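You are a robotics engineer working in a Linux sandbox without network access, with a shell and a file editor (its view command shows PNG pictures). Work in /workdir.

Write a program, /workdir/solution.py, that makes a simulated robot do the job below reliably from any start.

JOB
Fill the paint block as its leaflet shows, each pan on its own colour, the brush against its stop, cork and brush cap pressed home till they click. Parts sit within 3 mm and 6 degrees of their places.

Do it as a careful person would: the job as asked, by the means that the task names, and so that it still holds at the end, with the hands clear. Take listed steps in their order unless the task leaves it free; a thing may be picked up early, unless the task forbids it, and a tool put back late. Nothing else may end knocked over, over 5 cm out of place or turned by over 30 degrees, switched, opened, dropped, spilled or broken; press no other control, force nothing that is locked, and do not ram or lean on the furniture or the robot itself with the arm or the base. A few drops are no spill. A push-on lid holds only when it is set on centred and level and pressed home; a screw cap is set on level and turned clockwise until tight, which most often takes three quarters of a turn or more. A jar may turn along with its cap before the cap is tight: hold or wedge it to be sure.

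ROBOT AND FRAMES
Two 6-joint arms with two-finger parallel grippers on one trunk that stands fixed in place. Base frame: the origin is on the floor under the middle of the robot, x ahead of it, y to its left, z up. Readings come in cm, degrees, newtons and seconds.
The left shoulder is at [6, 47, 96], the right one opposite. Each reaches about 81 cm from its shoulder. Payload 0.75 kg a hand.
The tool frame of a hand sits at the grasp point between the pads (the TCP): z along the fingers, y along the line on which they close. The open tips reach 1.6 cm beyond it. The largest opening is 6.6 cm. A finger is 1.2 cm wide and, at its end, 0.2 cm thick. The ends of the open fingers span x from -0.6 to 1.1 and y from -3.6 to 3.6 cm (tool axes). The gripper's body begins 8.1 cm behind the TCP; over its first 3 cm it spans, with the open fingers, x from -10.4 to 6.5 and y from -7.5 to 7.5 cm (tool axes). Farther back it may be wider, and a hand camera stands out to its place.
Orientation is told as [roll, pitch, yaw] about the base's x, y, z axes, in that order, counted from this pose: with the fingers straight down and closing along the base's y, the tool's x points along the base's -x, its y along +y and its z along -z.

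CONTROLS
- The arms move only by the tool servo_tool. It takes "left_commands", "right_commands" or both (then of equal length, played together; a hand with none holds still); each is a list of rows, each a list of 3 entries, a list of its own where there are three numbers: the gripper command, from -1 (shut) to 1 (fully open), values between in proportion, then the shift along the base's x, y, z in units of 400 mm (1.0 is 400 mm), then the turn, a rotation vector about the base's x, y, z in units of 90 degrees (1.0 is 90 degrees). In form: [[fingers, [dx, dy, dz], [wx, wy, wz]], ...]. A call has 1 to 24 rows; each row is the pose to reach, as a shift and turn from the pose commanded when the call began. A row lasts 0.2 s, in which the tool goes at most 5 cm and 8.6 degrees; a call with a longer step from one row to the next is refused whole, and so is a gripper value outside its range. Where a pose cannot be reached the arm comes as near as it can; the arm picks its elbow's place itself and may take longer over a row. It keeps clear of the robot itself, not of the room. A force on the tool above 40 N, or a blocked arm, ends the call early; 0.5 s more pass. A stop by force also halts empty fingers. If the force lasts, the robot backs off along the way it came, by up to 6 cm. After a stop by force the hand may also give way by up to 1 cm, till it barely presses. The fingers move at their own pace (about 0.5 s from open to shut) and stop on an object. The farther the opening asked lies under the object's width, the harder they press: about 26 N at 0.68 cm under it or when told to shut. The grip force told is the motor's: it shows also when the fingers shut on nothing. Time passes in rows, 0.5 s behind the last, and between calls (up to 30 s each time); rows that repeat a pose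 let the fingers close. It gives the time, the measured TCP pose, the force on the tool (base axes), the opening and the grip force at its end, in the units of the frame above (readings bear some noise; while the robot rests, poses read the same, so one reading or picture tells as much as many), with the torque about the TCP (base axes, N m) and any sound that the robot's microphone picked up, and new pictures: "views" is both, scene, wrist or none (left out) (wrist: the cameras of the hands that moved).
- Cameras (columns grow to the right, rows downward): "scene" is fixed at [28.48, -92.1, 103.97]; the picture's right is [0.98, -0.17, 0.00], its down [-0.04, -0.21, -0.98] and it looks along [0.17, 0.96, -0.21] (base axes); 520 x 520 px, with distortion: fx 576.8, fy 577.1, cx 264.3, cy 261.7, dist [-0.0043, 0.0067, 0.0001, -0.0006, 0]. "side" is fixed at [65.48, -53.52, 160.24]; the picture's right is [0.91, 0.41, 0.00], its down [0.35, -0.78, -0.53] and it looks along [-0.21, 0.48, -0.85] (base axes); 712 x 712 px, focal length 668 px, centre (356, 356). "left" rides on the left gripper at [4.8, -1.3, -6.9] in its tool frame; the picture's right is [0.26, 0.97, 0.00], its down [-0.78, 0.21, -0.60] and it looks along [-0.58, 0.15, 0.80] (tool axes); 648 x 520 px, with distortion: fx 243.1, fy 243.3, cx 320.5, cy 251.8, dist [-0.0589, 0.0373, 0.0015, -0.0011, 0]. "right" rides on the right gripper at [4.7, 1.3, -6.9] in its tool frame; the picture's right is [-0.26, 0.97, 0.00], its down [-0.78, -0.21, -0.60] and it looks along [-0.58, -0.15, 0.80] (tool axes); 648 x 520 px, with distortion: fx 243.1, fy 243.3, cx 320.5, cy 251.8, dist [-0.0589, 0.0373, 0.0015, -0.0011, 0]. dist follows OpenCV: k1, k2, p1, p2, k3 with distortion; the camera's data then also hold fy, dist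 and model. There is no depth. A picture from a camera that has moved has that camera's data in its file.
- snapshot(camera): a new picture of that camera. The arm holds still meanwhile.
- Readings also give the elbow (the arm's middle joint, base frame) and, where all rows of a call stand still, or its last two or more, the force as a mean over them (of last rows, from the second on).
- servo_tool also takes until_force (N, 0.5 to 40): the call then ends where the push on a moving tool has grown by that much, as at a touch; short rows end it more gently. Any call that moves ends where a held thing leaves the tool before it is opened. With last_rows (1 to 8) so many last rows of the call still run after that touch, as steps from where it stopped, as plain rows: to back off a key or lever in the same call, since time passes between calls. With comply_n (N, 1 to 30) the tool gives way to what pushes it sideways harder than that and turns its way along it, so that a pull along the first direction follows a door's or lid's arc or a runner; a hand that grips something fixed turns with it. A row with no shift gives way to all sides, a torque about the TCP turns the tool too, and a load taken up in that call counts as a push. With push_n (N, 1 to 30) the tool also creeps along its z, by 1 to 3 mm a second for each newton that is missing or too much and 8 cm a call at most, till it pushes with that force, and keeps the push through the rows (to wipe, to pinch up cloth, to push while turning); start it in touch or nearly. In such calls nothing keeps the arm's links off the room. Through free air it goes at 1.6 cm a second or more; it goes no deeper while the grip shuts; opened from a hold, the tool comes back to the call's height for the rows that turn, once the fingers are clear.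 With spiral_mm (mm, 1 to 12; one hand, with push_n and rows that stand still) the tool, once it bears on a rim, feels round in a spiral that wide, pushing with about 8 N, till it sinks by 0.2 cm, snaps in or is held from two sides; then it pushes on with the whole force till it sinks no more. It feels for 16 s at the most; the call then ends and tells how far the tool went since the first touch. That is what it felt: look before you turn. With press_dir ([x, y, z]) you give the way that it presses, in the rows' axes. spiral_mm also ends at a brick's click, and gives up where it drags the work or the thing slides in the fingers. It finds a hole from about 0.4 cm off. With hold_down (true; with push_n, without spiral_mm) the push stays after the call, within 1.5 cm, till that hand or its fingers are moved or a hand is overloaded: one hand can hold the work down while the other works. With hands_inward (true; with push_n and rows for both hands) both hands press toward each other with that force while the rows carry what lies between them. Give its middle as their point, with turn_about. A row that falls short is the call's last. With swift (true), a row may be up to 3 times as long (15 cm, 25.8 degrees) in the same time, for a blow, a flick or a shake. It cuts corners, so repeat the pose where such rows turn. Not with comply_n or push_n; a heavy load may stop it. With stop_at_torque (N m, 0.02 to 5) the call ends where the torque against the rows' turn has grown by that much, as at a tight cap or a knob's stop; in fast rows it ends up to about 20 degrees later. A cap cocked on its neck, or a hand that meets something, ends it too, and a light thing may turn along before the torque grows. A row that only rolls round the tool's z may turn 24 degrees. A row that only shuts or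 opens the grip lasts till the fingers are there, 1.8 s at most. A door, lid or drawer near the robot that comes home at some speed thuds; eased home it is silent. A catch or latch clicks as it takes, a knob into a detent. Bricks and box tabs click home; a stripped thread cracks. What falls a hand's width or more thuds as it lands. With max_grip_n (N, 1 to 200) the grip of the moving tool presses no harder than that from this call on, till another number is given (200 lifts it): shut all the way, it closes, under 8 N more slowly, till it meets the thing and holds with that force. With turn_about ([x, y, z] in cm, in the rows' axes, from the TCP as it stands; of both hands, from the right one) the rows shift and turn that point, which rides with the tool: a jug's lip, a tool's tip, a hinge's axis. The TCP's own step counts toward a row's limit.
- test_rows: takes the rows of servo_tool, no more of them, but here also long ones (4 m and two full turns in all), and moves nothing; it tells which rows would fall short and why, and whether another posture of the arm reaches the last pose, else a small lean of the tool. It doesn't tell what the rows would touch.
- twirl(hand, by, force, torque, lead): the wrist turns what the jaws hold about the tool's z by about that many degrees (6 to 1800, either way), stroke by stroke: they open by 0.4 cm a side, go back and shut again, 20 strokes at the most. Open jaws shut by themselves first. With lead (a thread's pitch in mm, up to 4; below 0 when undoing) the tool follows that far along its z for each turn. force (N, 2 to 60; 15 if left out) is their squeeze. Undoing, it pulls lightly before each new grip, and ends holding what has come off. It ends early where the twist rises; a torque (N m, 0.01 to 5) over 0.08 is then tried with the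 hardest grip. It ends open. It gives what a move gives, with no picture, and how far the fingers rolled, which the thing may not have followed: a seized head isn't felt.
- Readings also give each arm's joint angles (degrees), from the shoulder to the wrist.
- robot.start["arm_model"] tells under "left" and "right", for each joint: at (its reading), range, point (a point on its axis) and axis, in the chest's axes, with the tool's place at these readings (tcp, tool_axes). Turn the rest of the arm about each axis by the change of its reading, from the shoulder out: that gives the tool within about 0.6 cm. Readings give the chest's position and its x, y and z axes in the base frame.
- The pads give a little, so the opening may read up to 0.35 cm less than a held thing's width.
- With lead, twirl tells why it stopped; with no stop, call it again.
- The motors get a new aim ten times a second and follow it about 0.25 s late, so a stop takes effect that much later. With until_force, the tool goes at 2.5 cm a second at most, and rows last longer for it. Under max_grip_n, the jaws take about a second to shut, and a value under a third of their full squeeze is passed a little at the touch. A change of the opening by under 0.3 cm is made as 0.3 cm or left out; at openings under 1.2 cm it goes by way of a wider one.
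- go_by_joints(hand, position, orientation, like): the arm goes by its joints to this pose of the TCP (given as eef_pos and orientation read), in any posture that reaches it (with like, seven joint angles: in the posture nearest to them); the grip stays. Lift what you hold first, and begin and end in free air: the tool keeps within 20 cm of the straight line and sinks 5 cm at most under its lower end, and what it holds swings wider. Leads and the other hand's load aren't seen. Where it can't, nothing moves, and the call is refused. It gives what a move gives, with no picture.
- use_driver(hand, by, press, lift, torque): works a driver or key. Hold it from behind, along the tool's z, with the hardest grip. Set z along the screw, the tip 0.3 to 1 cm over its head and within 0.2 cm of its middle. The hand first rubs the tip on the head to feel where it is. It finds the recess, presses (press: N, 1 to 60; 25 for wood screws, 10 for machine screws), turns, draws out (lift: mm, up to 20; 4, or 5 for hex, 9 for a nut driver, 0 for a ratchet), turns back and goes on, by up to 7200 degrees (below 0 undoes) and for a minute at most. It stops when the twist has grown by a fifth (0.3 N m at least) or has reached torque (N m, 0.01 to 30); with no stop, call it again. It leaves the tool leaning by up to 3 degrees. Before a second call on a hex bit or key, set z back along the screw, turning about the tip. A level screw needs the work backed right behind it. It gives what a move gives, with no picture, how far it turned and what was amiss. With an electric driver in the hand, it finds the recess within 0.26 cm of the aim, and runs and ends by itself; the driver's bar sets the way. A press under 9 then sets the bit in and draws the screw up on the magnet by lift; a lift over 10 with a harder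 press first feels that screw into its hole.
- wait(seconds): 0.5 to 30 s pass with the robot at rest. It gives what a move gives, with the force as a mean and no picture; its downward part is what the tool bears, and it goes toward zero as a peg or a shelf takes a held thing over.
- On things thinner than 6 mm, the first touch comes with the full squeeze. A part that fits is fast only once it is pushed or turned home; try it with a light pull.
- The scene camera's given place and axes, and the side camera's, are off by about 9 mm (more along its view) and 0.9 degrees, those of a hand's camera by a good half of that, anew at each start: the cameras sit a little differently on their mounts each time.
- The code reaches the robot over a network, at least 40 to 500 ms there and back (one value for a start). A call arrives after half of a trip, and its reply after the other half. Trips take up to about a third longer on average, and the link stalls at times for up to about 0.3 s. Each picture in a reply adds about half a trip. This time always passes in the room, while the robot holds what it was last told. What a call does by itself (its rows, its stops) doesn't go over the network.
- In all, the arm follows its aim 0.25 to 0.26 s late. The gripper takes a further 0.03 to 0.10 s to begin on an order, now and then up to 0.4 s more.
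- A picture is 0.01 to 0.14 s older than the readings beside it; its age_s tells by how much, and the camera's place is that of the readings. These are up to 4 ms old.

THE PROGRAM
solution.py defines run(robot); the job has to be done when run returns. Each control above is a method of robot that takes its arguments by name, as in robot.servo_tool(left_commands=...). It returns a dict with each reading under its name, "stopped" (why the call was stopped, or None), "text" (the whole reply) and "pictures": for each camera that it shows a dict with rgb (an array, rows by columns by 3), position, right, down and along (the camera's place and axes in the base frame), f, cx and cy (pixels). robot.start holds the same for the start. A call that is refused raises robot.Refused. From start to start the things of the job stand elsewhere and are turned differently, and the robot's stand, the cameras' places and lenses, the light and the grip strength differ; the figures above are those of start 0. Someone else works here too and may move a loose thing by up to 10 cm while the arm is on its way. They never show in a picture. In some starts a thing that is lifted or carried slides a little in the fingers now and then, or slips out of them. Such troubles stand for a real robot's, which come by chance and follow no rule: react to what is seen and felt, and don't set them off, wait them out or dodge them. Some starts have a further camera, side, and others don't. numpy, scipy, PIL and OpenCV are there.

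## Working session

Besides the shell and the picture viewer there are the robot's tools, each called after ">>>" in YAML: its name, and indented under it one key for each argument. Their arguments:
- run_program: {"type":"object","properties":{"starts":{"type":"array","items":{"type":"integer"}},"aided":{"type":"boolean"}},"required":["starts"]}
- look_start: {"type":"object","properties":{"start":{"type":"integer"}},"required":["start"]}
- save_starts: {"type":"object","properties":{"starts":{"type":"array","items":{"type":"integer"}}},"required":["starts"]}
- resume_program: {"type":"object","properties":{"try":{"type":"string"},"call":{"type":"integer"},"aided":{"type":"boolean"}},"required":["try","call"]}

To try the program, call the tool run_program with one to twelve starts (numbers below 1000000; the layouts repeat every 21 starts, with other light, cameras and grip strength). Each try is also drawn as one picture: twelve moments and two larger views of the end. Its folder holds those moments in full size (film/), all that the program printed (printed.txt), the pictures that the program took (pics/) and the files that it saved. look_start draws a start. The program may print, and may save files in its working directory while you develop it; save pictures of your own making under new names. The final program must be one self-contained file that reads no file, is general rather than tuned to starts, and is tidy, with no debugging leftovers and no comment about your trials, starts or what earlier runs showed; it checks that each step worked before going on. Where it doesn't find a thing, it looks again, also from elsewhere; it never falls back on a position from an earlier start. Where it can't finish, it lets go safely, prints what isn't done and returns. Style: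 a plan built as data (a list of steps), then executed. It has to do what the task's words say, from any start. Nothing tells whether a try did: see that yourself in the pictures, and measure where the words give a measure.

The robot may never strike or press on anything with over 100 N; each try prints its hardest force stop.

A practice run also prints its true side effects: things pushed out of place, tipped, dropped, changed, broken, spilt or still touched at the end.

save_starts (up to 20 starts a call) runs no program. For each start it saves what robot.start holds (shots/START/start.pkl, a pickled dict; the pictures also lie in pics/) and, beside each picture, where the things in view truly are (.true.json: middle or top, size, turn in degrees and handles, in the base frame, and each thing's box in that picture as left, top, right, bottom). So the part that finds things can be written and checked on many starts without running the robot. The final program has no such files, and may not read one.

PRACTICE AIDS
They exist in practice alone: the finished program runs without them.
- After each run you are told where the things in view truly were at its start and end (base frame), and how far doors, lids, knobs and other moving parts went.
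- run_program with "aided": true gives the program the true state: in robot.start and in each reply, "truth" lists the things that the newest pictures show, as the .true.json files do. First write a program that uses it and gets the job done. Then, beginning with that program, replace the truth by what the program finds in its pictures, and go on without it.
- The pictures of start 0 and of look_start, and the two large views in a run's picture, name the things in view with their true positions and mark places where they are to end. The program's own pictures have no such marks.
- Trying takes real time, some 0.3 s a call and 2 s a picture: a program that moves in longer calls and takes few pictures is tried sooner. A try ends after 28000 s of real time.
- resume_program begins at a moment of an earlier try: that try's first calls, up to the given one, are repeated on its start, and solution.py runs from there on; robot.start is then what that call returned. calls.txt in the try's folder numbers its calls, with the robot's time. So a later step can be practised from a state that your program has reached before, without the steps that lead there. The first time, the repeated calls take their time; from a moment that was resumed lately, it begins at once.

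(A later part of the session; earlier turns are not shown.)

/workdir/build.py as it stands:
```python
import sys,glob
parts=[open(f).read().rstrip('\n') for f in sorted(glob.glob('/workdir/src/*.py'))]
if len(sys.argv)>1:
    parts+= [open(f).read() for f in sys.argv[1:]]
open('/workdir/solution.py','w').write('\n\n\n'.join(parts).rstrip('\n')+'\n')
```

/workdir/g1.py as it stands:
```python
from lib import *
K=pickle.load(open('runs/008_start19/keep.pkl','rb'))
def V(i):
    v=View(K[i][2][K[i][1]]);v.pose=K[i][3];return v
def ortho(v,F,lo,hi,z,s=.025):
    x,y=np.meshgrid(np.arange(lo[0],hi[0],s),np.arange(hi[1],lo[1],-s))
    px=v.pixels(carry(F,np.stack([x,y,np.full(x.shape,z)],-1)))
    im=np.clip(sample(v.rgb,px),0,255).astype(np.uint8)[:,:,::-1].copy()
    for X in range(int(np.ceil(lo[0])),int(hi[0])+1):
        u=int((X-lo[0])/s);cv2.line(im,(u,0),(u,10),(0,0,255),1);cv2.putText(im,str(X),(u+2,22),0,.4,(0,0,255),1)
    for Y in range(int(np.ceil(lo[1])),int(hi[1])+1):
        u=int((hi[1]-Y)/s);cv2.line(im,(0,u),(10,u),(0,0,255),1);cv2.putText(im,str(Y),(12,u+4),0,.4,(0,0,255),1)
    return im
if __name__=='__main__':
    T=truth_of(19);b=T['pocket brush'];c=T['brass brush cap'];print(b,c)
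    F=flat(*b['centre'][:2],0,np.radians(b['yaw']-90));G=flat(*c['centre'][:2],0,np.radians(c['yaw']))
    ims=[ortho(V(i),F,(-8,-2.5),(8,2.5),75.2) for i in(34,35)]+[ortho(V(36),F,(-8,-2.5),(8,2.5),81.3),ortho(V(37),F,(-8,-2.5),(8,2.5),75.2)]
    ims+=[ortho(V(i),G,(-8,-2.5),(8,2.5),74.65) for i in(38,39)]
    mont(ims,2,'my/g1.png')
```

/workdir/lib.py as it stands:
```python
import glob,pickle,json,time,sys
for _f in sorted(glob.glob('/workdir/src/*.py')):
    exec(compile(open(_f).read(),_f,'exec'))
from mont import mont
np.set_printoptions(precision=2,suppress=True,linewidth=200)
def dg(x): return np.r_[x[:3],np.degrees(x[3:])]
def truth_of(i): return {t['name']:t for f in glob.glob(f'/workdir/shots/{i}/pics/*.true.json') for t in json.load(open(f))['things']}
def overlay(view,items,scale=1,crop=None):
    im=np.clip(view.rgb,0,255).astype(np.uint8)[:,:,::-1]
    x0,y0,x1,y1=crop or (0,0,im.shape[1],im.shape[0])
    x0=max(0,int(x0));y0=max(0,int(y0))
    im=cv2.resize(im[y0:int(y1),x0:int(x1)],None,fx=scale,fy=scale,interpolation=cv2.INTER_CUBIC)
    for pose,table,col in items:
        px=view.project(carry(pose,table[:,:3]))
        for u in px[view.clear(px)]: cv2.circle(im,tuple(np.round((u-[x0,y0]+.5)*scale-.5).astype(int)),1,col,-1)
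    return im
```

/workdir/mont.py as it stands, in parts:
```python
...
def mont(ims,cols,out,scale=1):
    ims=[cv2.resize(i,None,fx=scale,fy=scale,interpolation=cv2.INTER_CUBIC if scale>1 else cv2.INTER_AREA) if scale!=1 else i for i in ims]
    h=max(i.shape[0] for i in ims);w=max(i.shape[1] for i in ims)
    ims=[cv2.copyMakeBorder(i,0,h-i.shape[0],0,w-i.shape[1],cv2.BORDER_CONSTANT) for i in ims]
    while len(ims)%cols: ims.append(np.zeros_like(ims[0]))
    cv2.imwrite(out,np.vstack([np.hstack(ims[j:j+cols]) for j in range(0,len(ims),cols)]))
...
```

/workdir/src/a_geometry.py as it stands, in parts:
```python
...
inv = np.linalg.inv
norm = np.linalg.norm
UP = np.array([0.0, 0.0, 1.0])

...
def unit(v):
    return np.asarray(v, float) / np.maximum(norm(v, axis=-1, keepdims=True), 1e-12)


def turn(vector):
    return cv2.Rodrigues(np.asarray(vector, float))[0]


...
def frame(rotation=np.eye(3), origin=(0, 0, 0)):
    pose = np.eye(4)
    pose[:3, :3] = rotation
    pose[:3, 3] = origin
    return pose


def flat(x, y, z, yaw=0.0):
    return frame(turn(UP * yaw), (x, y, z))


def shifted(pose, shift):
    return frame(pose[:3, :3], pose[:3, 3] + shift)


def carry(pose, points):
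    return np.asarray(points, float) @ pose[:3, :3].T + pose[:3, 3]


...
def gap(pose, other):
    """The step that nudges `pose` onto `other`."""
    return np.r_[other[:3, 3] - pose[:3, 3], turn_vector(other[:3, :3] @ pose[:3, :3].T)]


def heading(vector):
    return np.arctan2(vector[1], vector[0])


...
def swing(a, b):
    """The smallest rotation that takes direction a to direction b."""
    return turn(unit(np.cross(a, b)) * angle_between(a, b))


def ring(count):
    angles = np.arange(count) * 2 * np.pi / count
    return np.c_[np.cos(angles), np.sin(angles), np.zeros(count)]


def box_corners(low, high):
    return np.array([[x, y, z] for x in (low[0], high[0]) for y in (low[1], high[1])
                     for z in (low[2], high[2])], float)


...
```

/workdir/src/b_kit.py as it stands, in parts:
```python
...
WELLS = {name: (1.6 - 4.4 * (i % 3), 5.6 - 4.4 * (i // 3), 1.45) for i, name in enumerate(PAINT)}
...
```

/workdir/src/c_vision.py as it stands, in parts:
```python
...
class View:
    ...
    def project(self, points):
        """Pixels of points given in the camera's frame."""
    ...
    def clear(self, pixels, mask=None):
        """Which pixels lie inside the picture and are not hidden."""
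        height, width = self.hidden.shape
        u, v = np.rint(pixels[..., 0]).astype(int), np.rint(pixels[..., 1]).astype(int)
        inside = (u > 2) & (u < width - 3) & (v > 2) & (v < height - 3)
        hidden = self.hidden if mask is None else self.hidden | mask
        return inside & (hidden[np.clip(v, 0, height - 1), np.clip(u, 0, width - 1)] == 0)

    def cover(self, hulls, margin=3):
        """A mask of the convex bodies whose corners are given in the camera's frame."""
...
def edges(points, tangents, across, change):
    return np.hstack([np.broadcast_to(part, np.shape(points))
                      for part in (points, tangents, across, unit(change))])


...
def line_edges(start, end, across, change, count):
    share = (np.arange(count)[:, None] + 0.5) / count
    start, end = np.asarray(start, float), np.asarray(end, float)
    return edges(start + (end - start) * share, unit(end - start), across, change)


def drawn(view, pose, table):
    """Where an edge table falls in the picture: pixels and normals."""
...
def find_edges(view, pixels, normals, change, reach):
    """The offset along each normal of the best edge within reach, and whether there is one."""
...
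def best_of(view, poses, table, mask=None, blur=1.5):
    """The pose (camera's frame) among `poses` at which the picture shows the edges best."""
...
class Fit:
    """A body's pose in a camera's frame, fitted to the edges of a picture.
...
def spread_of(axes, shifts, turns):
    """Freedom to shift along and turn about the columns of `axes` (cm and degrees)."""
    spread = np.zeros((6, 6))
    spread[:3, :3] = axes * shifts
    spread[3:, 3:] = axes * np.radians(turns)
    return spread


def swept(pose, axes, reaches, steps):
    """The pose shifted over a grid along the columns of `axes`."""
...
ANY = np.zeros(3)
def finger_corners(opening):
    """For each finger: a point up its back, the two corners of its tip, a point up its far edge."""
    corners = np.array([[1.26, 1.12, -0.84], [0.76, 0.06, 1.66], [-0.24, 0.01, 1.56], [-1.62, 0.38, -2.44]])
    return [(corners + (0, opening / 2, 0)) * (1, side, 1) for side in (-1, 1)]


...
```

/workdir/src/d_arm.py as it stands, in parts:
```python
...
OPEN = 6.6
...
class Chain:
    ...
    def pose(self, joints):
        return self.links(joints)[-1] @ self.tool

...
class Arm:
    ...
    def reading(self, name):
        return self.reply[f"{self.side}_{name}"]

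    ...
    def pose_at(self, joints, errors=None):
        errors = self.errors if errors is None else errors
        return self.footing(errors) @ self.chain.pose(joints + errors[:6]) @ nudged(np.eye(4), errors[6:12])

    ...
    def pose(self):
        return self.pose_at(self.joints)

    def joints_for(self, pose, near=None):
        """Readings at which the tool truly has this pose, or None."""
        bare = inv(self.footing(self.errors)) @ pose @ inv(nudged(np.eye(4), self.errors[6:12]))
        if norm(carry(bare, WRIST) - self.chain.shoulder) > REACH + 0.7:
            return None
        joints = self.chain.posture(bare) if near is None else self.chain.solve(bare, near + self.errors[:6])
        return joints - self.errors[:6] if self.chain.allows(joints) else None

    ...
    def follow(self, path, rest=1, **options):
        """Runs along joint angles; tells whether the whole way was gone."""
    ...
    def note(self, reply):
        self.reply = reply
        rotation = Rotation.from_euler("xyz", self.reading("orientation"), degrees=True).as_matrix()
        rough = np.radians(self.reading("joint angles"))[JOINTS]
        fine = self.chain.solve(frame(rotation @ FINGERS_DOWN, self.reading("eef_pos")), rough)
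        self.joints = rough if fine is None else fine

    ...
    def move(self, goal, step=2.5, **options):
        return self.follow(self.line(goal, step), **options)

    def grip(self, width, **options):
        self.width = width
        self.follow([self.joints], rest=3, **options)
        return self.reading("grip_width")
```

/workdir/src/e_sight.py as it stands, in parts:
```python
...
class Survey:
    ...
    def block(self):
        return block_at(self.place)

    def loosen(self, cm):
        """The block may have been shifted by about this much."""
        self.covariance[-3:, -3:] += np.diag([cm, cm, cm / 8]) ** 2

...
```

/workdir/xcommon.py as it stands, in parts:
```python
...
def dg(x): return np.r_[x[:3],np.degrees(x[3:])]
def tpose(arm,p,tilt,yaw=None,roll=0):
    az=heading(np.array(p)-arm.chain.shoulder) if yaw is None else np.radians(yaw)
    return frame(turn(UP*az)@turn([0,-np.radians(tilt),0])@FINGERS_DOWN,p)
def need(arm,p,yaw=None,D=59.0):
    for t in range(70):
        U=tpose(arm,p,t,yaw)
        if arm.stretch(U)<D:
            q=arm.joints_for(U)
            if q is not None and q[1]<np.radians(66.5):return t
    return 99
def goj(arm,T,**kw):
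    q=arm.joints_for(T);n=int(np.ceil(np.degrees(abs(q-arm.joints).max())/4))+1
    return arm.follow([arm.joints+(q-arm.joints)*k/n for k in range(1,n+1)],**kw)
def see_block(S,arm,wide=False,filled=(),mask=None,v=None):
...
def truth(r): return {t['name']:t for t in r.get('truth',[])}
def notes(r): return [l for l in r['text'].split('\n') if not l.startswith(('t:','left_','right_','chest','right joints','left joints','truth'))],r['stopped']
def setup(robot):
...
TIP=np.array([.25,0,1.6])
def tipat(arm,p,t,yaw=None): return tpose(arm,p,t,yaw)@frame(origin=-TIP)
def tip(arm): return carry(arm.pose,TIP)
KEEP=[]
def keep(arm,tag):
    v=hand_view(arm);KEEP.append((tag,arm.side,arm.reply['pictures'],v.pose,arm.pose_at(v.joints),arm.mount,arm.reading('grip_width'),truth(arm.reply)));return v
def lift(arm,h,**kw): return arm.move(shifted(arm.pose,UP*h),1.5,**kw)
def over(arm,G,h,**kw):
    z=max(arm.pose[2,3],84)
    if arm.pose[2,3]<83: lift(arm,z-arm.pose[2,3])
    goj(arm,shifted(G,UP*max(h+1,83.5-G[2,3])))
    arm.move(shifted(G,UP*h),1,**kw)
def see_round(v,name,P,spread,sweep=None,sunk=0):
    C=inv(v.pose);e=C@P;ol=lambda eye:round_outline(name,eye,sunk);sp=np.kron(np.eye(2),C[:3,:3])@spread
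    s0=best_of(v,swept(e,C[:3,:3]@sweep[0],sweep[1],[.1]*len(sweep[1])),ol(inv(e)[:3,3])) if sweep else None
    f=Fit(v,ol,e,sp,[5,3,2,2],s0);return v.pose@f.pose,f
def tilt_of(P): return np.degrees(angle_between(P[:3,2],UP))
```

View /workdir/my/g1.png

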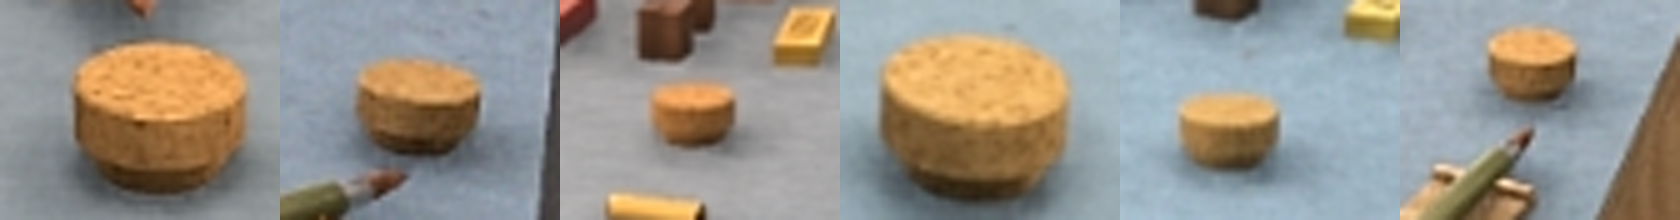

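```bash
cd /workdir && cat >> src/c_vision.py <<'E'


def flank_edges(profile, eye, change):
    """The two sides of a body turned about x from a profile of (x, radius) points."""
    towards, table = unit(eye * (0, 1, 1)), []
    for (x0, r0), (x1, r1) in zip(profile[:-1], profile[1:]):
        slope = (r1 - r0) / (x1 - x0)
        cosine = (r0 + slope * (eye[0] - x0)) / norm(eye[1:])
        for side in (-1, 1) if abs(cosine) < 1 else ():
            out = cosine * towards + side * np.sqrt(1 - cosine ** 2) * np.cross(AHEAD, towards)
            table.append(line_edges(x0 * AHEAD + r0 * out, x1 * AHEAD + r1 * out, out - slope * AHEAD,
                                    change, int(np.ceil(3 * np.hypot(x1 - x0, r1 - r0)))))
    return np.vstack(table + [np.zeros((0, 12))])


def hoop_edges(x, radius, eye, change, count, side=1):
    """The half of a hoop about x that is turned to the eye (side 1) or away from it (side -1)."""
    towards, angles = side * unit(eye * (0, 1, 1)), np.linspace(-1, 1, count)[:, None]
    out = np.cos(angles) * towards + np.sin(angles) * np.cross(AHEAD, towards)
    return edges(x * AHEAD + radius * out, np.cross(AHEAD, out), AHEAD, change)


def brush_outline(eye, capped=False):
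    """The brush, in a frame at its middle with x toward its tip."""
    handle = [(-6.28, 0.15), (-6.2, 0.35), (-6.0, 0.55), (-5.65, 0.65), (2.8, 0.65)]
    table = [flank_edges(handle, eye, (0.5, 0.5, 1))]
    if not capped:
        table += [flank_edges([(4.25, 0.39), (4.9, 0.41), (5.5, 0.3), (6.15, 0.08)], eye, (0, 0.7, 1)),
                  hoop_edges(2.8, 0.5 if eye[0] > 2.8 else 0.65, eye, (0.5, 0.5, 1), 8),
                  hoop_edges(4.2, 0.39 if eye[0] > 4.2 else 0.48, eye, (-0.3, -1, -1), 8)]
    return np.vstack(table)


def cap_outline(eye):
    """The cap, in a frame at its middle with x toward its closed end."""
    table = [flank_edges([(-2.05, 0.65), (1.9, 0.65)], eye, (-0.2, 0.2, 1))] * 2
    for end, radius in ((-1, 0.65), (1, 0.55)):
        table.append(hoop_edges(2.1 * end, radius, eye, end * np.array([-0.2, 0.2, 1]), 10,
                                -1 if end * eye[0] > 2.1 else 1))
    return np.vstack(table)
E
sed -i 's/^UP = np.array(\[0.0, 0.0, 1.0\])/AHEAD, LEFT, UP = np.eye(3)/' src/a_geometry.py
cat > g4.py <<'E'
from g1 import *
T=truth_of(19);b=T['pocket brush'];c=T['brass brush cap'];I=np.eye(3)
F=flat(*b['centre'][:2],75.25,np.radians(b['yaw']-90));G=flat(*c['centre'][:2],74.65,np.radians(c['yaw']))
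ims=[]
for i,P,ol in((34,F,brush_outline),(35,F,brush_outline),(37,F,brush_outline),(36,shifted(F,UP*6),brush_outline),(38,G,cap_outline),(39,G,cap_outline)):
    v=V(i);C=inv(v.pose);e=C@P
    for corners in finger_corners(K[i][6]):
        back,near,far,edge=v.project(carry(inv(K[i][5]),corners));cv2.fillPoly(v.hidden,[np.rint([near+unit(back-near)*900,near,far,far+unit(edge-far)*900]).astype(np.int32)],1)
    v.hidden=cv2.dilate(v.hidden,np.ones((7,7),np.uint8))
    s0=best_of(v,swept(e,e[:3,:2],[1,1],[.1,.1]),ol(inv(e)[:3,3]))
    f=Fit(v,ol,e,spread_of(e[:3,:3],[1,1,.5],[.01,3,5]),[5,3,2,2],s0);Q=v.pose@f.pose;print(i,f.share,f.count,Q[:3,3],Q[:3,0],np.sqrt(np.diag(f.covariance)))
    ims.append(overlay(v,[(f.pose,ol(inv(f.pose)[:3,3]),(0,0,255))],1))
mont(ims,3,'my/g1.png',.8)
E
python g4.py
```

```text
34 0.5568181818181818 49 [ 40.28 -22.69  75.27] [ 0.18 -0.98 -0.01] [0.01 0.03 0.06 0.01 0.   0.  ]
35 0.627906976744186 54 [ 40.32 -22.72  75.12] [ 0.17 -0.98  0.04] [0.   0.02 0.03 0.01 0.   0.  ]
37 0.6136363636363636 54 [ 40.91 -22.59  75.24] [ 0.18 -0.98 -0.01] [0.01 0.03 0.06 0.01 0.   0.  ]
36 0.75 45 [ 40.92 -22.46  81.48] [ 0.17 -0.99  0.01] [0.01 0.02 0.03 0.01 0.   0.  ]
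38 0.8970588235294118 61 [ 52.5  -27.29  74.7 ] [ 0.59 -0.8   0.02] [0.01 0.02 0.06 0.01 0.04 0.01]
39 0.8448275862068966 49 [ 52.86 -27.07  74.64] [ 0.58 -0.81  0.05] [0.01 0.01 0.03 0.01 0.03 0.01]
```

View /workdir/my/g1.png

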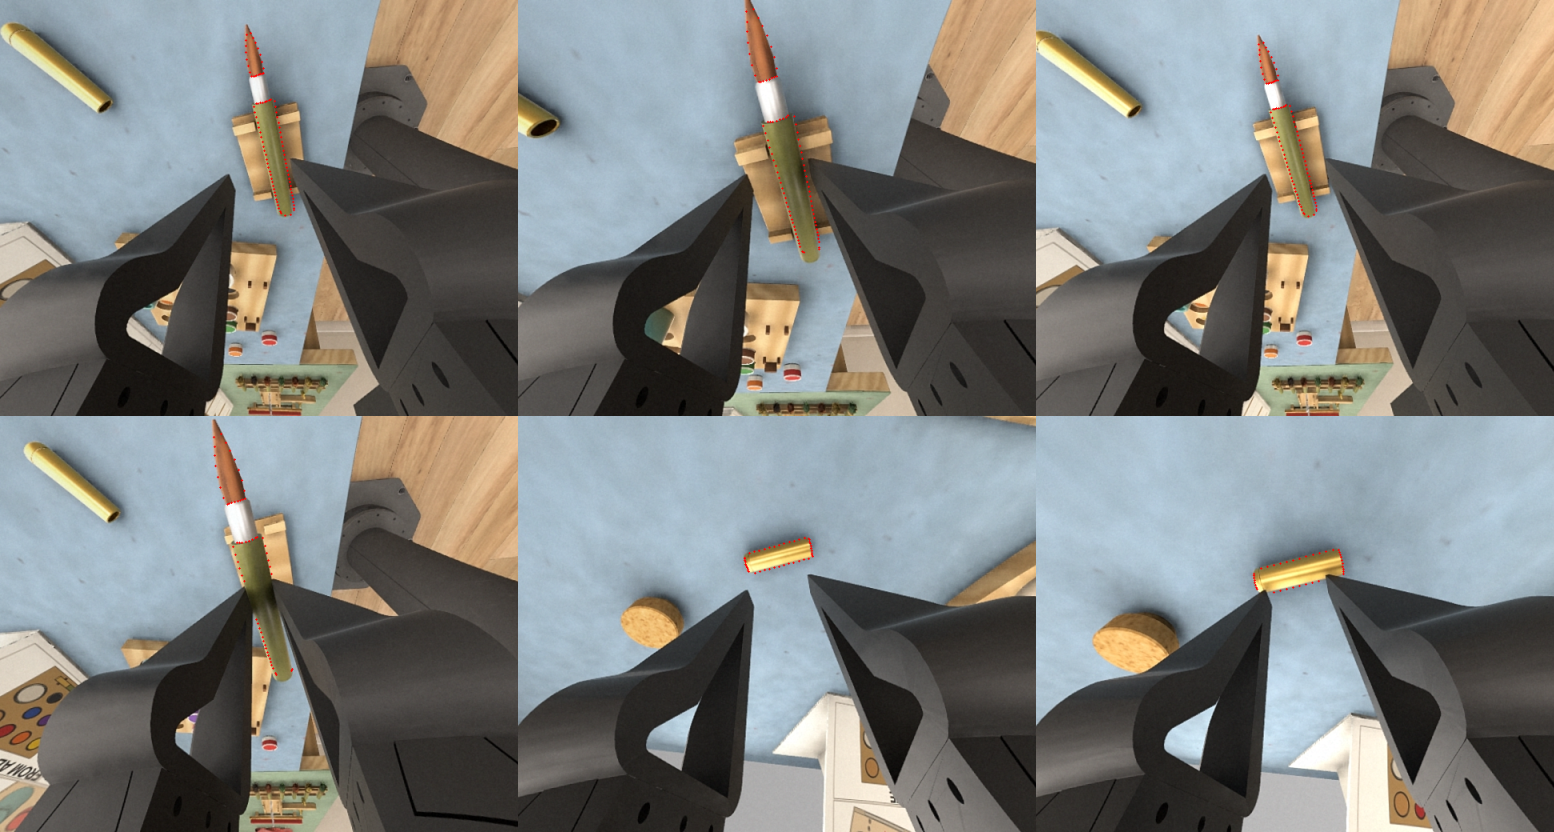

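```bash
cd /workdir && cat > g5.py <<'E'
from g1 import *
T=truth_of(19);b=T['pocket brush'];c=T['brass brush cap'];I=np.eye(3)
F=flat(*b['centre'][:2],75.25,np.radians(b['yaw']-90));G=flat(*c['centre'][:2],74.65,np.radians(c['yaw']))
for i,P,ol in((34,F,brush_outline),(35,F,brush_outline),(37,F,brush_outline),(36,shifted(F,UP*6),brush_outline),(38,G,cap_outline)):
    v=V(i);C=inv(v.pose);e=C@P
    for corners in finger_corners(K[i][6]):
        back,near,far,edge=v.project(carry(inv(K[i][5]),corners));cv2.fillPoly(v.hidden,[np.rint([near+unit(back-near)*900,near,far,far+unit(edge-far)*900]).astype(np.int32)],1)
    v.hidden=cv2.dilate(v.hidden,np.ones((7,7),np.uint8))
    s0=best_of(v,swept(e,e[:3,:2],[1,1],[.1,.1]),ol(inv(e)[:3,3]))
    f=Fit(v,ol,e,spread_of(e[:3,:3],[1,1,.5],[.01,3,5]),[5,3,2,2],s0)
    t=ol(inv(f.pose)[:3,3]);px,n=drawn(v,f.pose,t);o,fo=find_edges(v,px,n,t[:,9:],3);ok=v.clear(px)
    sc=((v.project(carry(f.pose,t[:,:3]+.01*unit(t[:,6:9])))-px)*n).sum(1)/.01
    print(i)
    rows=[(round(p[0],2),int(np.sign(p[1])),round(a/s,2) if g and k else None) for p,a,g,k,s,tt in zip(t[:,:3],o,fo,ok,sc,t[:,3:6]) if abs(tt[0])>.01]
    for sg in(-1,1): print('  ',' '.join(f"{x:.1f}:{'--' if r is None else format(r*100,'.0f')}" for x,s,r in sorted(set(r for r in rows if r[1]==sg),key=lambda r:r[0])))
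    print('  hoops',' '.join(f"{p[0]:.1f}:{format(a/s*100,'.0f') if g and k else '--'}" for p,a,g,k,s,tt in zip(t[:,:3],o,fo,ok,sc,t[:,3:6]) if abs(tt[0])<=.01))
E
python g5.py
```

```text
34
   -6.1:-0 -5.9:-16 -5.7:-- -5.5:-- -5.2:-- -4.8:-7 -4.5:-- -4.2:15 -3.9:-1 -3.5:-- -3.2:-- -2.9:-- -2.6:-- -2.2:-- -1.9:-15 -1.6:-16 -1.3:-- -0.9:-- -0.6:-16 -0.3:-- 0.0:-14 0.4:-13 0.7:-13 1.0:-12 1.3:-10 1.7:-9 2.0:-- 2.3:-- 2.6:-10 4.4:-5 4.7:-4 5.0:-6 5.3:-4 5.6:-1 5.8:2 6.0:2
   -6.1:11 -5.9:16 -5.7:9 -5.5:3 -5.2:3 -4.8:2 -4.5:2 -4.2:-2 -3.9:-2 -3.5:0 -3.2:-2 -2.9:2 -2.6:0 -2.2:-0 -1.9:0 -1.6:-1 -1.3:-2 -0.9:-0 -0.6:-1 -0.3:-2 0.0:-3 0.4:-4 0.7:-2 1.0:-5 1.3:-3 1.7:-5 2.0:-8 2.3:-- 2.6:-6 4.4:1 4.7:1 5.0:-1 5.3:-0 5.6:-0 5.8:0 6.0:3
  hoops 2.8:-2 2.8:-1 2.8:-0 2.8:-1 2.8:-0 2.8:-0 2.8:2 2.8:4 4.2:0 4.2:2 4.2:0 4.2:0 4.2:-1 4.2:-1 4.2:1 4.2:1
35
   -5.9:-0 -5.7:-4 -5.5:-10 -5.2:0 -4.8:1 -4.5:15 -4.2:12 -3.9:8 -3.5:-- -3.2:-- -2.9:-15 -2.6:-14 -2.2:-- -1.9:-12 -1.6:-11 -1.3:-11 -0.9:-11 -0.6:-8 -0.3:-6 0.0:-5 0.4:-2 0.7:-8 1.0:-9 1.3:-8 1.7:-7 2.0:-10 2.3:-9 2.6:-7 4.4:-3 4.7:-4 5.0:-4 5.3:-3 5.6:-1 5.8:1 6.0:2
   -5.9:-- -5.7:13 -5.5:5 -5.2:3 -4.8:3 -4.5:1 -4.2:0 -3.9:2 -3.5:-2 -3.2:-0 -2.9:-2 -2.6:-0 -2.2:-3 -1.9:1 -1.6:-0 -1.3:0 -0.9:1 -0.6:-1 -0.3:1 0.0:-0 0.4:-3 0.7:-1 1.0:-5 1.3:-2 1.7:-2 2.0:-2 2.3:-2 2.6:-2 4.4:-1 4.7:1 5.0:-2 5.3:-2 5.6:0 5.8:0 6.0:1
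  hoops 2.8:-2 2.8:-1 2.8:-1 2.8:-0 2.8:-0 2.8:-0 2.8:-0 2.8:-0 4.2:-1 4.2:0 4.2:1 4.2:1 4.2:-0 4.2:0 4.2:1 4.2:2
37
   -6.1:-0 -5.9:-16 -5.7:-20 -5.5:-4 -5.2:-- -4.8:-- -4.5:-- -4.2:-5 -3.9:-3 -3.5:2 -3.2:-- -2.9:-- -2.6:-- -2.2:3 -1.9:15 -1.6:-16 -1.3:-17 -0.9:-- -0.6:-- -0.3:-- 0.0:-15 0.4:-15 0.7:-11 1.0:5 1.3:7 1.7:5 2.0:-- 2.3:-14 2.6:-11 4.4:-5 4.7:-5 5.0:-7 5.3:-5 5.6:-3 5.8:1 6.0:1
   -6.1:16 -5.9:14 -5.7:10 -5.5:5 -5.2:1 -4.8:1 -4.5:2 -4.2:-1 -3.9:-1 -3.5:0 -3.2:-2 -2.9:-1 -2.6:-1 -2.2:1 -1.9:1 -1.6:-2 -1.3:0 -0.9:1 -0.6:-1 -0.3:-0 0.0:-2 0.4:-1 0.7:-1 1.0:-4 1.3:-1 1.7:0 2.0:-4 2.3:-4 2.6:-5 4.4:0 4.7:0 5.0:-2 5.3:-0 5.6:1 5.8:2 6.0:4
  hoops 2.8:-2 2.8:-2 2.8:-1 2.8:-0 2.8:0 2.8:1 2.8:1 2.8:4 4.2:0 4.2:1 4.2:-0 4.2:-0 4.2:-3 4.2:-2 4.2:0 4.2:2
36
   -5.9:1 -5.7:-2 -5.5:-- -5.2:-- -4.8:-- -4.5:-- -4.2:-- -3.9:-- -3.5:-- -3.2:-- -2.9:-- -2.6:-- -2.2:-- -1.9:-- -1.6:-- -1.3:-- -0.9:-- -0.6:-- -0.3:-- 0.0:-- 0.4:-- 0.7:-- 1.0:-4 1.3:-4 1.7:-4 2.0:-3 2.3:-3 2.6:-3 4.4:-2 4.7:0 5.0:-2 5.3:-0 5.6:1 5.8:4 6.0:5
   -5.9:13 -5.7:9 -5.5:4 -5.2:4 -4.8:3 -4.5:1 -4.2:-1 -3.9:0 -3.5:-1 -3.2:-2 -2.9:-2 -2.6:-1 -2.2:-2 -1.9:-1 -1.6:-3 -1.3:0 -0.9:-- -0.6:-- -0.3:-- 0.0:-- 0.4:-- 0.7:-- 1.0:3 1.3:1 1.7:-2 2.0:-3 2.3:3 2.6:-3 4.4:-2 4.7:1 5.0:-3 5.3:-2 5.6:-1 5.8:0 6.0:-0
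  hoops 2.8:-0 2.8:0 2.8:-1 2.8:0 2.8:-0 2.8:-1 2.8:-0 2.8:-1 4.2:0 4.2:1 4.2:0 4.2:0 4.2:-1 4.2:-0 4.2:0 4.2:1
38
   -1.9:-0 -1.6:-1 -1.2:-1 -0.9:1 -0.6:-0 -0.2:-2 0.1:-1 0.4:3 0.8:-2 1.1:-0 1.4:-1 1.7:3
   -1.9:1 -1.6:0 -1.2:-1 -0.9:-1 -0.6:0 -0.2:-2 0.1:0 0.4:1 0.8:1 1.1:1 1.4:-2 1.7:-1
  hoops -2.1:-0 -2.1:-1 -2.1:-2 -2.1:2 -2.1:-1 -2.1:-1 -2.1:-3 -2.1:2 -2.1:4 -2.1:3 2.1:-- 2.1:-- 2.1:16 2.1:14 2.1:-8 2.1:-4 2.1:-1 2.1:3 2.1:3 2.1:4
```

```bash
cd /workdir && python - <<'E'
s=open('src/c_vision.py').read()
old=s[s.index('def brush_outline'):]
new='''def dome_edges(x, radius, eye, change, end):
    """The outline of a half ball at x that closes the end (1 or -1) of a rod."""
    sight = unit(eye - x * AHEAD)
    side, angles = unit(np.cross(AHEAD, sight)), np.linspace(-1.2, 1.2, 10)[:, None]
    out = np.cos(angles) * end * np.cross(sight, side) + np.sin(angles) * side
    return edges(x * AHEAD + radius * out, np.cross(sight, out), out, change)


def brush_outline(eye, capped=False):
    """The brush, in a frame at its middle with x toward its tip."""
    table = [flank_edges([(-5.65, 0.64), (2.8, 0.64)], eye, ANY), dome_edges(-5.65, 0.64, eye, ANY, -1)]
    if not capped:
        table += [flank_edges([(4.25, 0.37), (4.9, 0.38), (5.5, 0.29), (6.15, 0.1)], eye, (0, 0.7, 1)),
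                  hoop_edges(2.8, 0.5 if eye[0] > 2.8 else 0.65, eye, (0.5, 0.5, 1), 8),
                  hoop_edges(4.2, 0.39 if eye[0] > 4.2 else 0.48, eye, (-0.3, -1, -1), 8)]
    return np.vstack(table)


def cap_outline(eye):
    """The cap, in a frame at its middle with x toward its closed end."""
    table = [flank_edges([(-2.05, 0.65), (1.9, 0.65)], eye, (-0.2, 0.2, 1))] * 2
    for end, radius in ((-1, 0.65), (1, 0.55)):
        table.append(hoop_edges(2.1 * end, radius, eye, end * np.array([-0.2, 0.2, 1]), 10,
                                -1 if end * eye[0] > 2.1 else 1))
    return np.vstack(table)
'''
open('src/c_vision.py','w').write(s.replace(old,new))
E
sed -i 's/sc=((v.project/sc=((v.project/; s/if abs(tt\[0\])>.01\]/if abs(tt[0])>.01]/' g5.py; python g4.py; python g5.py | cut -c1-200 | head -8
cat > x5.py <<'E'
KP=np.array([43,265,227,10.4,37.1,10.4])*100
def jac(arm):
    links=arm.chain.links(arm.joints);p=carry(links[-1]@arm.chain.tool,TIP)
    axes=np.einsum("nij,nj->ni",links[:-1,:3,:3],arm.chain.axes);pts=np.einsum("nij,nj->ni",links[:-1,:3,:3],arm.chain.points)+links[:-1,:3,3]
    return np.cross(axes,p-pts)
def shove(robot,forces,n=6,**kw):
    cmd={}
    for arm,F in forces:
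        goal=arm.joints+arm.sag+jac(arm)@F/KP;o=arm.chain.pose(arm.aim)
        aims=[arm.aim+(goal-arm.aim)*min(1,k/n) for k in range(1,n+3)]
        cmd[arm.side+'_commands']=[[arm.width/OPEN*2-1,list(s[:3]/40),list(s[3:]/(np.pi/2))] for s in [gap(o,arm.chain.pose(a)) for a in aims]];arm.aim=goal
    r=robot.servo_tool(**cmd,**kw)
    for arm,F in forces:
        arm.note(r)
        if r['stopped']:arm.aim=arm.joints+arm.sag
    return r
def see_rod(v,ol,P,shifts,turns,sweep=None):
    e=inv(v.pose)@P
    s0=best_of(v,swept(e,e[:3,:2],sweep,[.1,.1]),ol(inv(e)[:3,3])) if sweep else None
    f=Fit(v,ol,e,spread_of(e[:3,:3],shifts,turns),[5,3,2,2],s0);return v.pose@f.pose,f
def run(robot):
    T,(L,R),S=setup(robot);I=np.eye(3);arm=R
    def rel(r,name):
        tr=truth(r);b=tr.get('paint block');t=tr.get(name)
        if not b or not t:return None
        B=flat(*b['centre'][:2],75.6,np.radians(b['yaw']));return carry(inv(B),t['centre']),t['tilt'],t['yaw']-b['yaw'],b['centre'][:2],b['yaw']
    def path(poses):
        out=[arm.joints]
        for U in poses:out.append(arm.joints_for(U,out[-1]))
        return out[1:]
    W=lambda:carry(S.block,[*WELLS['pot'][:2],0])
    seat=None
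    for name,full,H,gh,th in(('pot','teal water pot',4.2,1.1,5),('cork','cork stopper',2.2,1.35,5)):
        P=flat(*T[full]['centre'][:2],74);t=max(need(arm,W()+[0,0,4.5])+th+3,need(arm,P[:3,3]+[0,0,1.2])+2);arm.width=5.8
        over(arm,tipat(arm,P[:3,3]+UP*gh,t),H+2,views='wrist');v=keep(arm,name+' hover');P,f=see_round(v,name,P,spread_of(I,[1,1,.2],[.5,.5,.01]),(I[:,:2],[1.2,1.2]));print(name,t,f.share,P[:3,3])
        G=tipat(arm,P[:3,3]+UP*gh,t);arm.move(shifted(G,UP*(H-gh+.3)),.6);arm.move(G,.4);print(arm.grip(0))
        held=inv(arm.pose)@frame(origin=P[:3,3]);held[1,3]=0
        def goal(lean=0):
            p=W() if name=='pot' else carry(seat,UP*4.2);Rr=tpose(arm,p,t)[:3,:3]
            Rr=swing(Rr@held[:3,2],UP)@Rr;Rr=turn(Rr[:,1]*np.radians(lean))@Rr
            return frame(Rr,p-Rr@held[:3,3])
        lift(arm,5 if name=='pot' else 7.5)
        if name=='cork':
            arm.move(shifted(goal(th),UP*2.5+unit(np.r_[W()[:2]-arm.chain.shoulder[:2],0])*2),views='wrist');v=keep(arm,'cork beside')
        arm.move(shifted(goal(th),UP*3));arm.move(shifted(goal(th),UP*1.3),1,views='wrist');v=keep(arm,name+' over');S.loosen(.3)
        pts=carry(inv(arm.mount)@held,np.vstack([ring(16)*2.2+UP*z for z in(0,H+.2)]))
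        see_block(S,arm,mask=v.cover([pts]),v=v,filled=[] if name=='pot' else ['pot']);tool=arm.pose_at(v.joints)
        Q,f=see_round(v,name,tool@held,spread_of(tool[:3,:3],[.3,.06,.15],[1.5,8,1.5]),(tool[:3,[0,2]],[.4,.4]));print('inhand',f.share,dg(gap(held,inv(tool)@Q)));held=inv(tool)@Q
        if name=='cork':seat=flat(*W()[:2],74.9)
        G=goal();G8=goal(th);rad=unit(np.r_[W()[:2]-arm.chain.shoulder[:2],0]);tan=np.cross(UP,rad);o=carry(G,held[:3,3])
        def st(tag):print('  ',tag,np.array([rad,tan,UP])@((arm.pose@held)[:3,3]-o),arm.reading('contact_force'),notes(arm.reply))
        if name=='pot':
            low=2*np.sin(np.radians(th));arm.move(shifted(G8,UP*(.3+low)-rad*.3),.3);st('pre')
            arm.follow(path([shifted(G8,UP*z+rad*x) for x,z in zip(np.interp(range(9),[0,3,8],[-.3,-.28,.12]),np.interp(range(9),[0,3,8],[.2+low,-.05,-.45]))]));st('slide')
            arm.move(shifted(G,-UP*.65-rad*.1),.3);st('level')
        else:
            arm.move(shifted(G8,UP*.4-rad*.1),.3);st('pre');arm.move(shifted(G8,-UP*.6),.2);st('down');arm.move(shifted(G,-UP*1.),.2,views='both');st('level');keep(arm,'cork in');print(rel(arm.reply,full))
        arm.grip(5.3);lift(arm,H+1,views='both');v=keep(arm,name+' placed');print(rel(arm.reply,full))
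        seat=flat(*W()[:2],74.9)
        P,f=see_round(v,name,seat if name=='pot' else shifted(seat,UP*3.5),spread_of(I,[.3,.3,.4],[10,10,.01]),(I,[.8,.8,.8]),1);print('seen',f.share,P[:3,3]-seat[:3,3],tilt_of(P))
    top=carry(P,UP*2.2);arm.grip(0);U=tipat(arm,top,need(arm,top+UP*2)+2);arm.move(shifted(U,UP*.8));arm.move(shifted(U,-UP*.1),.25)
    for F in(5,10,15,20,25,30):
        r=shove(robot,[(arm,-UP*F)]);print('press',F,tip(arm)-top,arm.reading('contact_force'),notes(r))
        if 'click' in r['text']:break
    shove(robot,[(arm,UP*0)]);arm.width=5.3;lift(arm,3,views='both');v=keep(arm,'cork pressed');print(rel(arm.reply,'cork stopper'))
    P,f=see_round(v,'cork',shifted(seat,UP*3.3),spread_of(I,[.3,.3,.4],[10,10,.01]),(I,[.8,.8,.8]),1);print('seen',f.share,P[:3,3]-seat[:3,3],tilt_of(P))
    # brush
    b=T['pocket brush'];P=flat(*b['centre'][:2],75.25,np.radians(b['yaw']-90));arm.width=3
    def rodgrasp(P,x,sign,dz): return tipat(arm,carry(P,[x,0,0])+UP*dz,0,np.degrees(heading(sign*P[:3,0])))
    over(arm,rodgrasp(P,-.6,-1,-.3),3.5,views='wrist');v=keep(arm,'brush hover');P,f=see_rod(v,brush_outline,P,[1,1,.2],[.01,2,5],[1.2,1.2]);print('brush',f.share,P[:3,3])
    G=rodgrasp(P,-.6,-1,-.3);arm.move(shifted(G,UP*1.2),.6);arm.move(G,.4);print(dg(gap(G,arm.pose)),arm.grip(0));held=inv(arm.pose)@P;held[1,3]=0
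    lift(arm,5);seat=lambda x=0,z=0:S.block@flat(-.3+x,-6.7,.65+z)
    goj(arm,seat(.6,4.5)@inv(held));arm.move(seat(.6,1.8)@inv(held),1,views='wrist');v=keep(arm,'brush over');S.loosen(.3)
    see_block(S,arm,v=v,filled=['pot'],mask=v.cover([carry(inv(arm.mount)@held,box_corners([-6.4,-.7,-.7],[6.4,.7,.7]))]));tool=arm.pose_at(v.joints)
    Q,f=see_rod(v,brush_outline,tool@held,[.4,.06,.2],[.01,4,1.5],[.5,.1]);print('inhand',f.share,dg(gap(held,inv(tool)@Q)));held=inv(tool)@Q
    def st(tag):print('  ',tag,carry(inv(S.block)@arm.pose@held,[[-6.3,0,0],[6.3,0,0]] if name=='brush' else [[-2.1,0,0],[2.1,0,0]]).ravel(),arm.reading('contact_force'),notes(arm.reply))
    name='brush';arm.move(seat(.6,.8)@inv(held),.3);st('pre');arm.move(seat(.6,-.1)@inv(held),.3);st('down');arm.move(seat(-.3,-.1)@inv(held),.25);st('stop')
    arm.grip(2.2);lift(arm,4,views='both');v=keep(arm,'brush placed');print(rel(arm.reply,'pocket brush'));S.loosen(.3)
    see_block(S,arm,v=v,filled=['pot']);Q,f=see_rod(v,brush_outline,seat(),[.4,.3,.2],[.01,2,2],[.8,.4]);brush=inv(S.block)@Q;print('seen',f.share,carry(brush,[[-6.3,0,0],[6.3,0,0]]).ravel())
    # cap
    c=T['brass brush cap'];P=flat(*c['centre'][:2],74.65,np.radians(c['yaw']));arm.width=2.8
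    over(arm,rodgrasp(P,1.45,1,-.3),3.5,views='wrist');v=keep(arm,'cap hover');P,f=see_rod(v,cap_outline,P,[1,1,.2],[.01,1,5],[1.2,1.2]);print('cap',f.share,P[:3,3],np.degrees(arm.joints))
    G=rodgrasp(P,1.45,1,-.3);arm.move(shifted(G,UP*1.2),.6);arm.move(G,.4);print(dg(gap(G,arm.pose)),arm.grip(0));held=inv(arm.pose)@P;held[1,3]=0
    lift(arm,5.5);y0=carry(brush,[6.3,0,0])[1];seat=lambda x,z,y=y0:S.block@flat(x+2.1,y,.65+z)
    goj(arm,seat(7,4)@inv(held));arm.move(seat(7,1.5)@inv(held),1,views='wrist');v=keep(arm,'cap over');S.loosen(.3)
    see_block(S,arm,v=v,filled=['pot'],mask=v.cover([carry(inv(arm.mount)@held,box_corners([-2.2,-.7,-.7],[2.2,.7,.7]))]));tool=arm.pose_at(v.joints)
    Q,f=see_rod(v,cap_outline,tool@held,[.4,.06,.2],[.01,4,1.5],[.5,.1]);print('inhand',f.share,dg(gap(held,inv(tool)@Q)));held=inv(tool)@Q;name='cap'
    p=carry(S.block,[-8.4,-6.7,0]);L.width=0;U=tipat(L,p,max(10,need(L,p+UP*3)));goj(L,shifted(U,UP*5));L.move(shifted(U,UP*.8),1);L.move(U,.25);shove(robot,[(L,-UP*15)]);print('hold',carry(inv(S.block),tip(L)),L.reading('contact_force'))
    for tag,x,z,y in(('pre',7,.05,y0),('in',5.45,.05,y0),('up',5.3,.55,y0),('on',4.2,.55,y0),('down',4.,0,-6.7),('fwd',3.,0,-6.7)):
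        arm.move(seat(x,z,y)@inv(held),.25,views='both');st(tag);keep(arm,'cap '+tag);print('      ',rel(arm.reply,'brass brush cap'),rel(arm.reply,'pocket brush')[:3])
    d=-S.block[:3,0]
    for F in(3,6,9,12,15,18):
        r=shove(robot,[(arm,d*F-UP*1),(L,-UP*15-d*F)]);st(F);print('      L',carry(inv(S.block),tip(L)),L.reading('contact_force'))
        if 'click' in r['text']:break
    shove(robot,[(arm,d*0),(L,-UP*15)]);arm.grip(2.6);lift(arm,4);shove(robot,[(L,UP*0)]);lift(L,8);goj(L,tpose(L,[36,32,92],10));lift(arm,1,views='both');keep(arm,'cap done');print(rel(arm.reply,'brass brush cap'),rel(arm.reply,'pocket brush'))
    pickle.dump(KEEP,open('keep.pkl','wb'))
E
python build.py xcommon.py x5.py
```

```text
34 0.9239130434782609 85 [ 40.39 -22.67  75.34] [ 0.16 -0.99 -0.02] [0.   0.02 0.05 0.01 0.   0.  ]
35 0.8586956521739131 79 [ 40.39 -22.7   75.38] [ 0.16 -0.99 -0.01] [0.   0.01 0.02 0.   0.   0.  ]
37 0.9130434782608695 84 [ 41.02 -22.57  75.35] [ 0.17 -0.99 -0.02] [0.01 0.02 0.05 0.01 0.   0.  ]
36 0.782608695652174 54 [ 40.93 -22.47  81.49] [ 0.16 -0.99  0.01] [0.01 0.01 0.03 0.01 0.   0.  ]
38 0.8970588235294118 61 [ 52.5  -27.29  74.7 ] [ 0.59 -0.8   0.02] [0.01 0.02 0.06 0.01 0.04 0.01]
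39 0.8448275862068966 49 [ 52.86 -27.07  74.64] [ 0.58 -0.81  0.05] [0.01 0.01 0.03 0.01 0.03 0.01]
34
   -6.2:0 -6.1:2 -6.0:3 -6.0:2 -5.8:2 -5.5:-3 -5.2:-1 -4.8:0 -4.5:3 -4.2:-4 -3.9:-0 -3.5:4 -3.2:4 -2.9:4 -2.6:5 -2.2:5 -1.9:-0 -1.6:-2 -1.3:14 -0.9:7 -0.6:-3 -0.3:-3 0.0:-2 0.4:-1 0.7:-2 1.0:-2 1.3:-2
   -6.2:0 -6.1:-1 -6.0:-2 -6.0:-6 -5.8:-13 -5.5:2 -5.2:-2 -4.8:0 -4.5:-1 -4.2:-1 -3.9:-1 -3.5:0 -3.2:0 -2.9:0 -2.6:0 -2.2:-0 -1.9:-0 -1.6:-0 -1.3:-1 -0.9:2 -0.6:0 -0.3:0 0.0:-2 0.4:2 0.7:1 1.0:2 1.3:1
  hoops 2.8:0 2.8:-0 2.8:0 2.8:-1 2.8:-0 2.8:0 2.8:1 2.8:2 4.2:0 4.2:0 4.2:0 4.2:-1 4.2:-1 4.2:-0 4.2:-1 4.2:0
35
   -6.0:-0 -6.0:2 -6.0:3 -5.9:2 -5.8:2 -5.5:-1 -5.2:-2 -4.8:2 -4.5:-5 -4.2:2 -3.9:4 -3.5:4 -3.2:4 -2.9:4 -2.6:4 -2.2:4 -1.9:-5 -1.6:-3 -1.3:-3 -0.9:-3 -0.6:-3 -0.3:2 0.0:1 0.4:2 0.7:1 1.0:-3 1.3:-1 1.
   -6.0:-2 -6.0:-1 -6.0:-2 -5.9:-7 -5.8:0 -5.5:-2 -5.2:2 -4.8:0 -4.5:-0 -4.2:-0 -3.9:1 -3.5:0 -3.2:-1 -2.9:-0 -2.6:0 -2.2:0 -1.9:2 -1.6:0 -1.3:0 -0.9:1 -0.6:1 -0.3:0 0.0:-7 0.4:1 0.7:1 1.0:1 1.3:2 1.7
  hoops 2.8:1 2.8:1 2.8:-0 2.8:0 2.8:1 2.8:0 2.8:1 2.8:0 4.2:-1 4.2:-0 4.2:-0 4.2:-0 4.2:-1 4.2:-0 4.2:-1 4.2:0
```

>>> run_program:
  starts: [19]
  aided: true

```text
start 19: the program crashed; ended at 78 s after 30 calls; force stops 0; side effects: pot cork is still touched; picture: runs/012_start19/film.png
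truly, at the start (base frame, cm): paint block middle [51.0, -1.6, 75.3], turned -98.0 degrees; yellow paint pan middle [59.6, 24.1, 74.8], turned -2.0 degrees; orange paint pan middle [49.3, 20.4, 74.8], turned 118.0 degrees; red paint pan middle [42.1, 13.9, 74.8], turned 10.0 degrees; pink paint pan middle [57.9, 14.4, 74.8], turned -93.0 degrees; purple paint pan middle [43.2, 19.8, 74.8], turned 132.0 degrees; blue paint pan middle [54.9, 21.2, 74.8], turned -89.0 degrees; green paint pan middle [51.6, 14.2, 74.8], turned 7.0 degrees; brown paint pan middle [40.0, 27.0, 74.8], turned -21.0 degrees; black paint pan middle [58.8, 30.3, 74.8], turned -40.0 degrees; teal water pot middle [50.0, -39.1, 76.1], turned -60.0 degrees; white mixing dish middle [55.7, -18.4, 74.9], turned 152.0 degrees; pocket brush middle [41.0, -22.5, 75.2], turned 10.0 degrees; cork stopper middle [61.2, -34.0, 75.1], turned 155.0 degrees; brass brush cap middle [53.0, -27.1, 74.6], turned -53.0 degrees; brush rest middle [40.8, -21.0, 74.6], turned -80.0 degrees
truly, at the end (base frame, cm): paint block middle [51.0, -1.6, 75.3], turned -98.0 degrees; yellow paint pan middle [59.6, 24.1, 74.8], turned -2.0 degrees; orange paint pan middle [49.3, 20.4, 74.8], turned 118.0 degrees; red paint pan middle [42.1, 13.9, 74.8], turned 10.0 degrees; pink paint pan middle [57.9, 14.4, 74.8], turned -93.0 degrees; purple paint pan middle [43.2, 19.8, 74.8], turned 132.0 degrees; blue paint pan middle [54.9, 21.2, 74.8], turned -89.0 degrees; green paint pan middle [51.6, 14.2, 74.8], turned 7.0 degrees; brown paint pan middle [40.0, 27.0, 74.8], turned -21.0 degrees; black paint pan middle [58.8, 30.3, 74.8], turned -40.0 degrees; teal water pot middle [55.0, -8.9, 77.0], turned -32.0 degrees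; white mixing dish middle [55.7, -18.4, 74.9], turned 152.0 degrees; pocket brush middle [41.0, -22.5, 75.2], turned 10.0 degrees; cork stopper middle [61.3, -34.1, 82.5], turned 155.0 degrees; brass brush cap middle [53.0, -27.1, 74.6], turned -53.0 degrees; end block middle [58.7, -51.5, 75.4], turned -95.0 degrees
mount 0.97 [-0.09 -0.21 -0.12  0.07  0.26 -0.27]
left block 0.98 408 chi 2.7 [52.08 -0.71] -97.47
left block 0.95 339 chi 1.2 [52.22 -1.06] -97.58
left block 0.99 340 chi 2.7 [51.97 -1.05] -97.56
left block 0.99 357 chi 10.1 [51.38 -1.32] -97.81
[ 0.88 -0.16  0.35 -4.15 -1.42 -0.05] [ 0.13 -0.41  0.2  -0.02 -0.14 -0.03] [-0.   -0.    0.11  0.27 -0.18 -0.02]
mount 0.94 [ 0.06 -0.32 -0.05 -0.39  0.06  0.23]
right block 0.98 398 chi 1.4 [51.04 -1.67] -98.24
right block 0.97 347 chi 1.5 [50.79 -1.91] -98.57
right block 0.99 368 chi 2.9 [50.83 -1.94] -98.5
right block 1.0 348 chi 7.0 [50.77 -1.87] -98.55
[-0.12  0.08 -0.08 -0.63  1.85  0.47] [-0.02  0.11 -0.   -0.26 -0.31  0.35] [ 0.05 -0.01  0.03 -0.1   0.1  -0.01]
pot 17 0.9240506329113924 [ 49.56 -39.27  73.97]
3.86
right block 0.96 120 chi 4.0 [50.75 -1.86] -98.46
inhand 0.9090909090909091 [-0.02  0.01 -0.05 -0.22  0.18  0.07]
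   pre [-0.51  0.07  0.01] [6.5, 6.6, -3.3] ([], None)
   slide [ 0.07 -0.06 -0.16] [-5.7, -4.4, 0.7] ([], None)
   level [-0.01  0.02 -0.73] [5.4, 4.5, -2.2] ([], None)
(array([6.67, 4.98, 1.4 ]), 0, 66.0, [51.0, -1.6], -98.0)
seen 0.8987341772151899 [ 0.02  0.01 -0.07] 0.4336034426375556
cork 17 1.0 [ 60.68 -34.29  73.91]
3.84
Traceback (most recent call last):
  File "solution.py", line 753, in run
    arm.move(shifted(goal(th),UP*2.5+unit(np.r_[W()[:2]-arm.chain.shoulder[:2],0])*2),views='wrist');v=keep(arm,'cork beside')
    ~~~~~~~~^^^^^^^^^^^^^^^^^^^^^^^^^^^^^^^^^^^^^^^^^^^^^^^^^^^^^^^^^^^^^^^^^^^^^^^^^^^^^^^^^^^^^^^^
  File "solution.py", line 557, in move
    return self.follow(self.line(goal, step), **options)
                       ~~~~~~~~~^^^^^^^^^^^^
  File "solution.py", line 508, in line
    raise Trouble(f"the {self.side} arm can't reach there")
<run_path>.Trouble: the right arm can't reach there
```

```bash
cd /workdir && python - <<'E'
s=open('x5.py').read()
a=s.index("        if name=='cork':\n            arm.move(shifted(goal(th),UP*2.5");b=s.index("        arm.move(shifted(goal(th),UP*3));")
s=s[:a]+s[b:]
open('x5.py','w').write(s)
E
python build.py xcommon.py x5.py
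```

```text
(no output)
```

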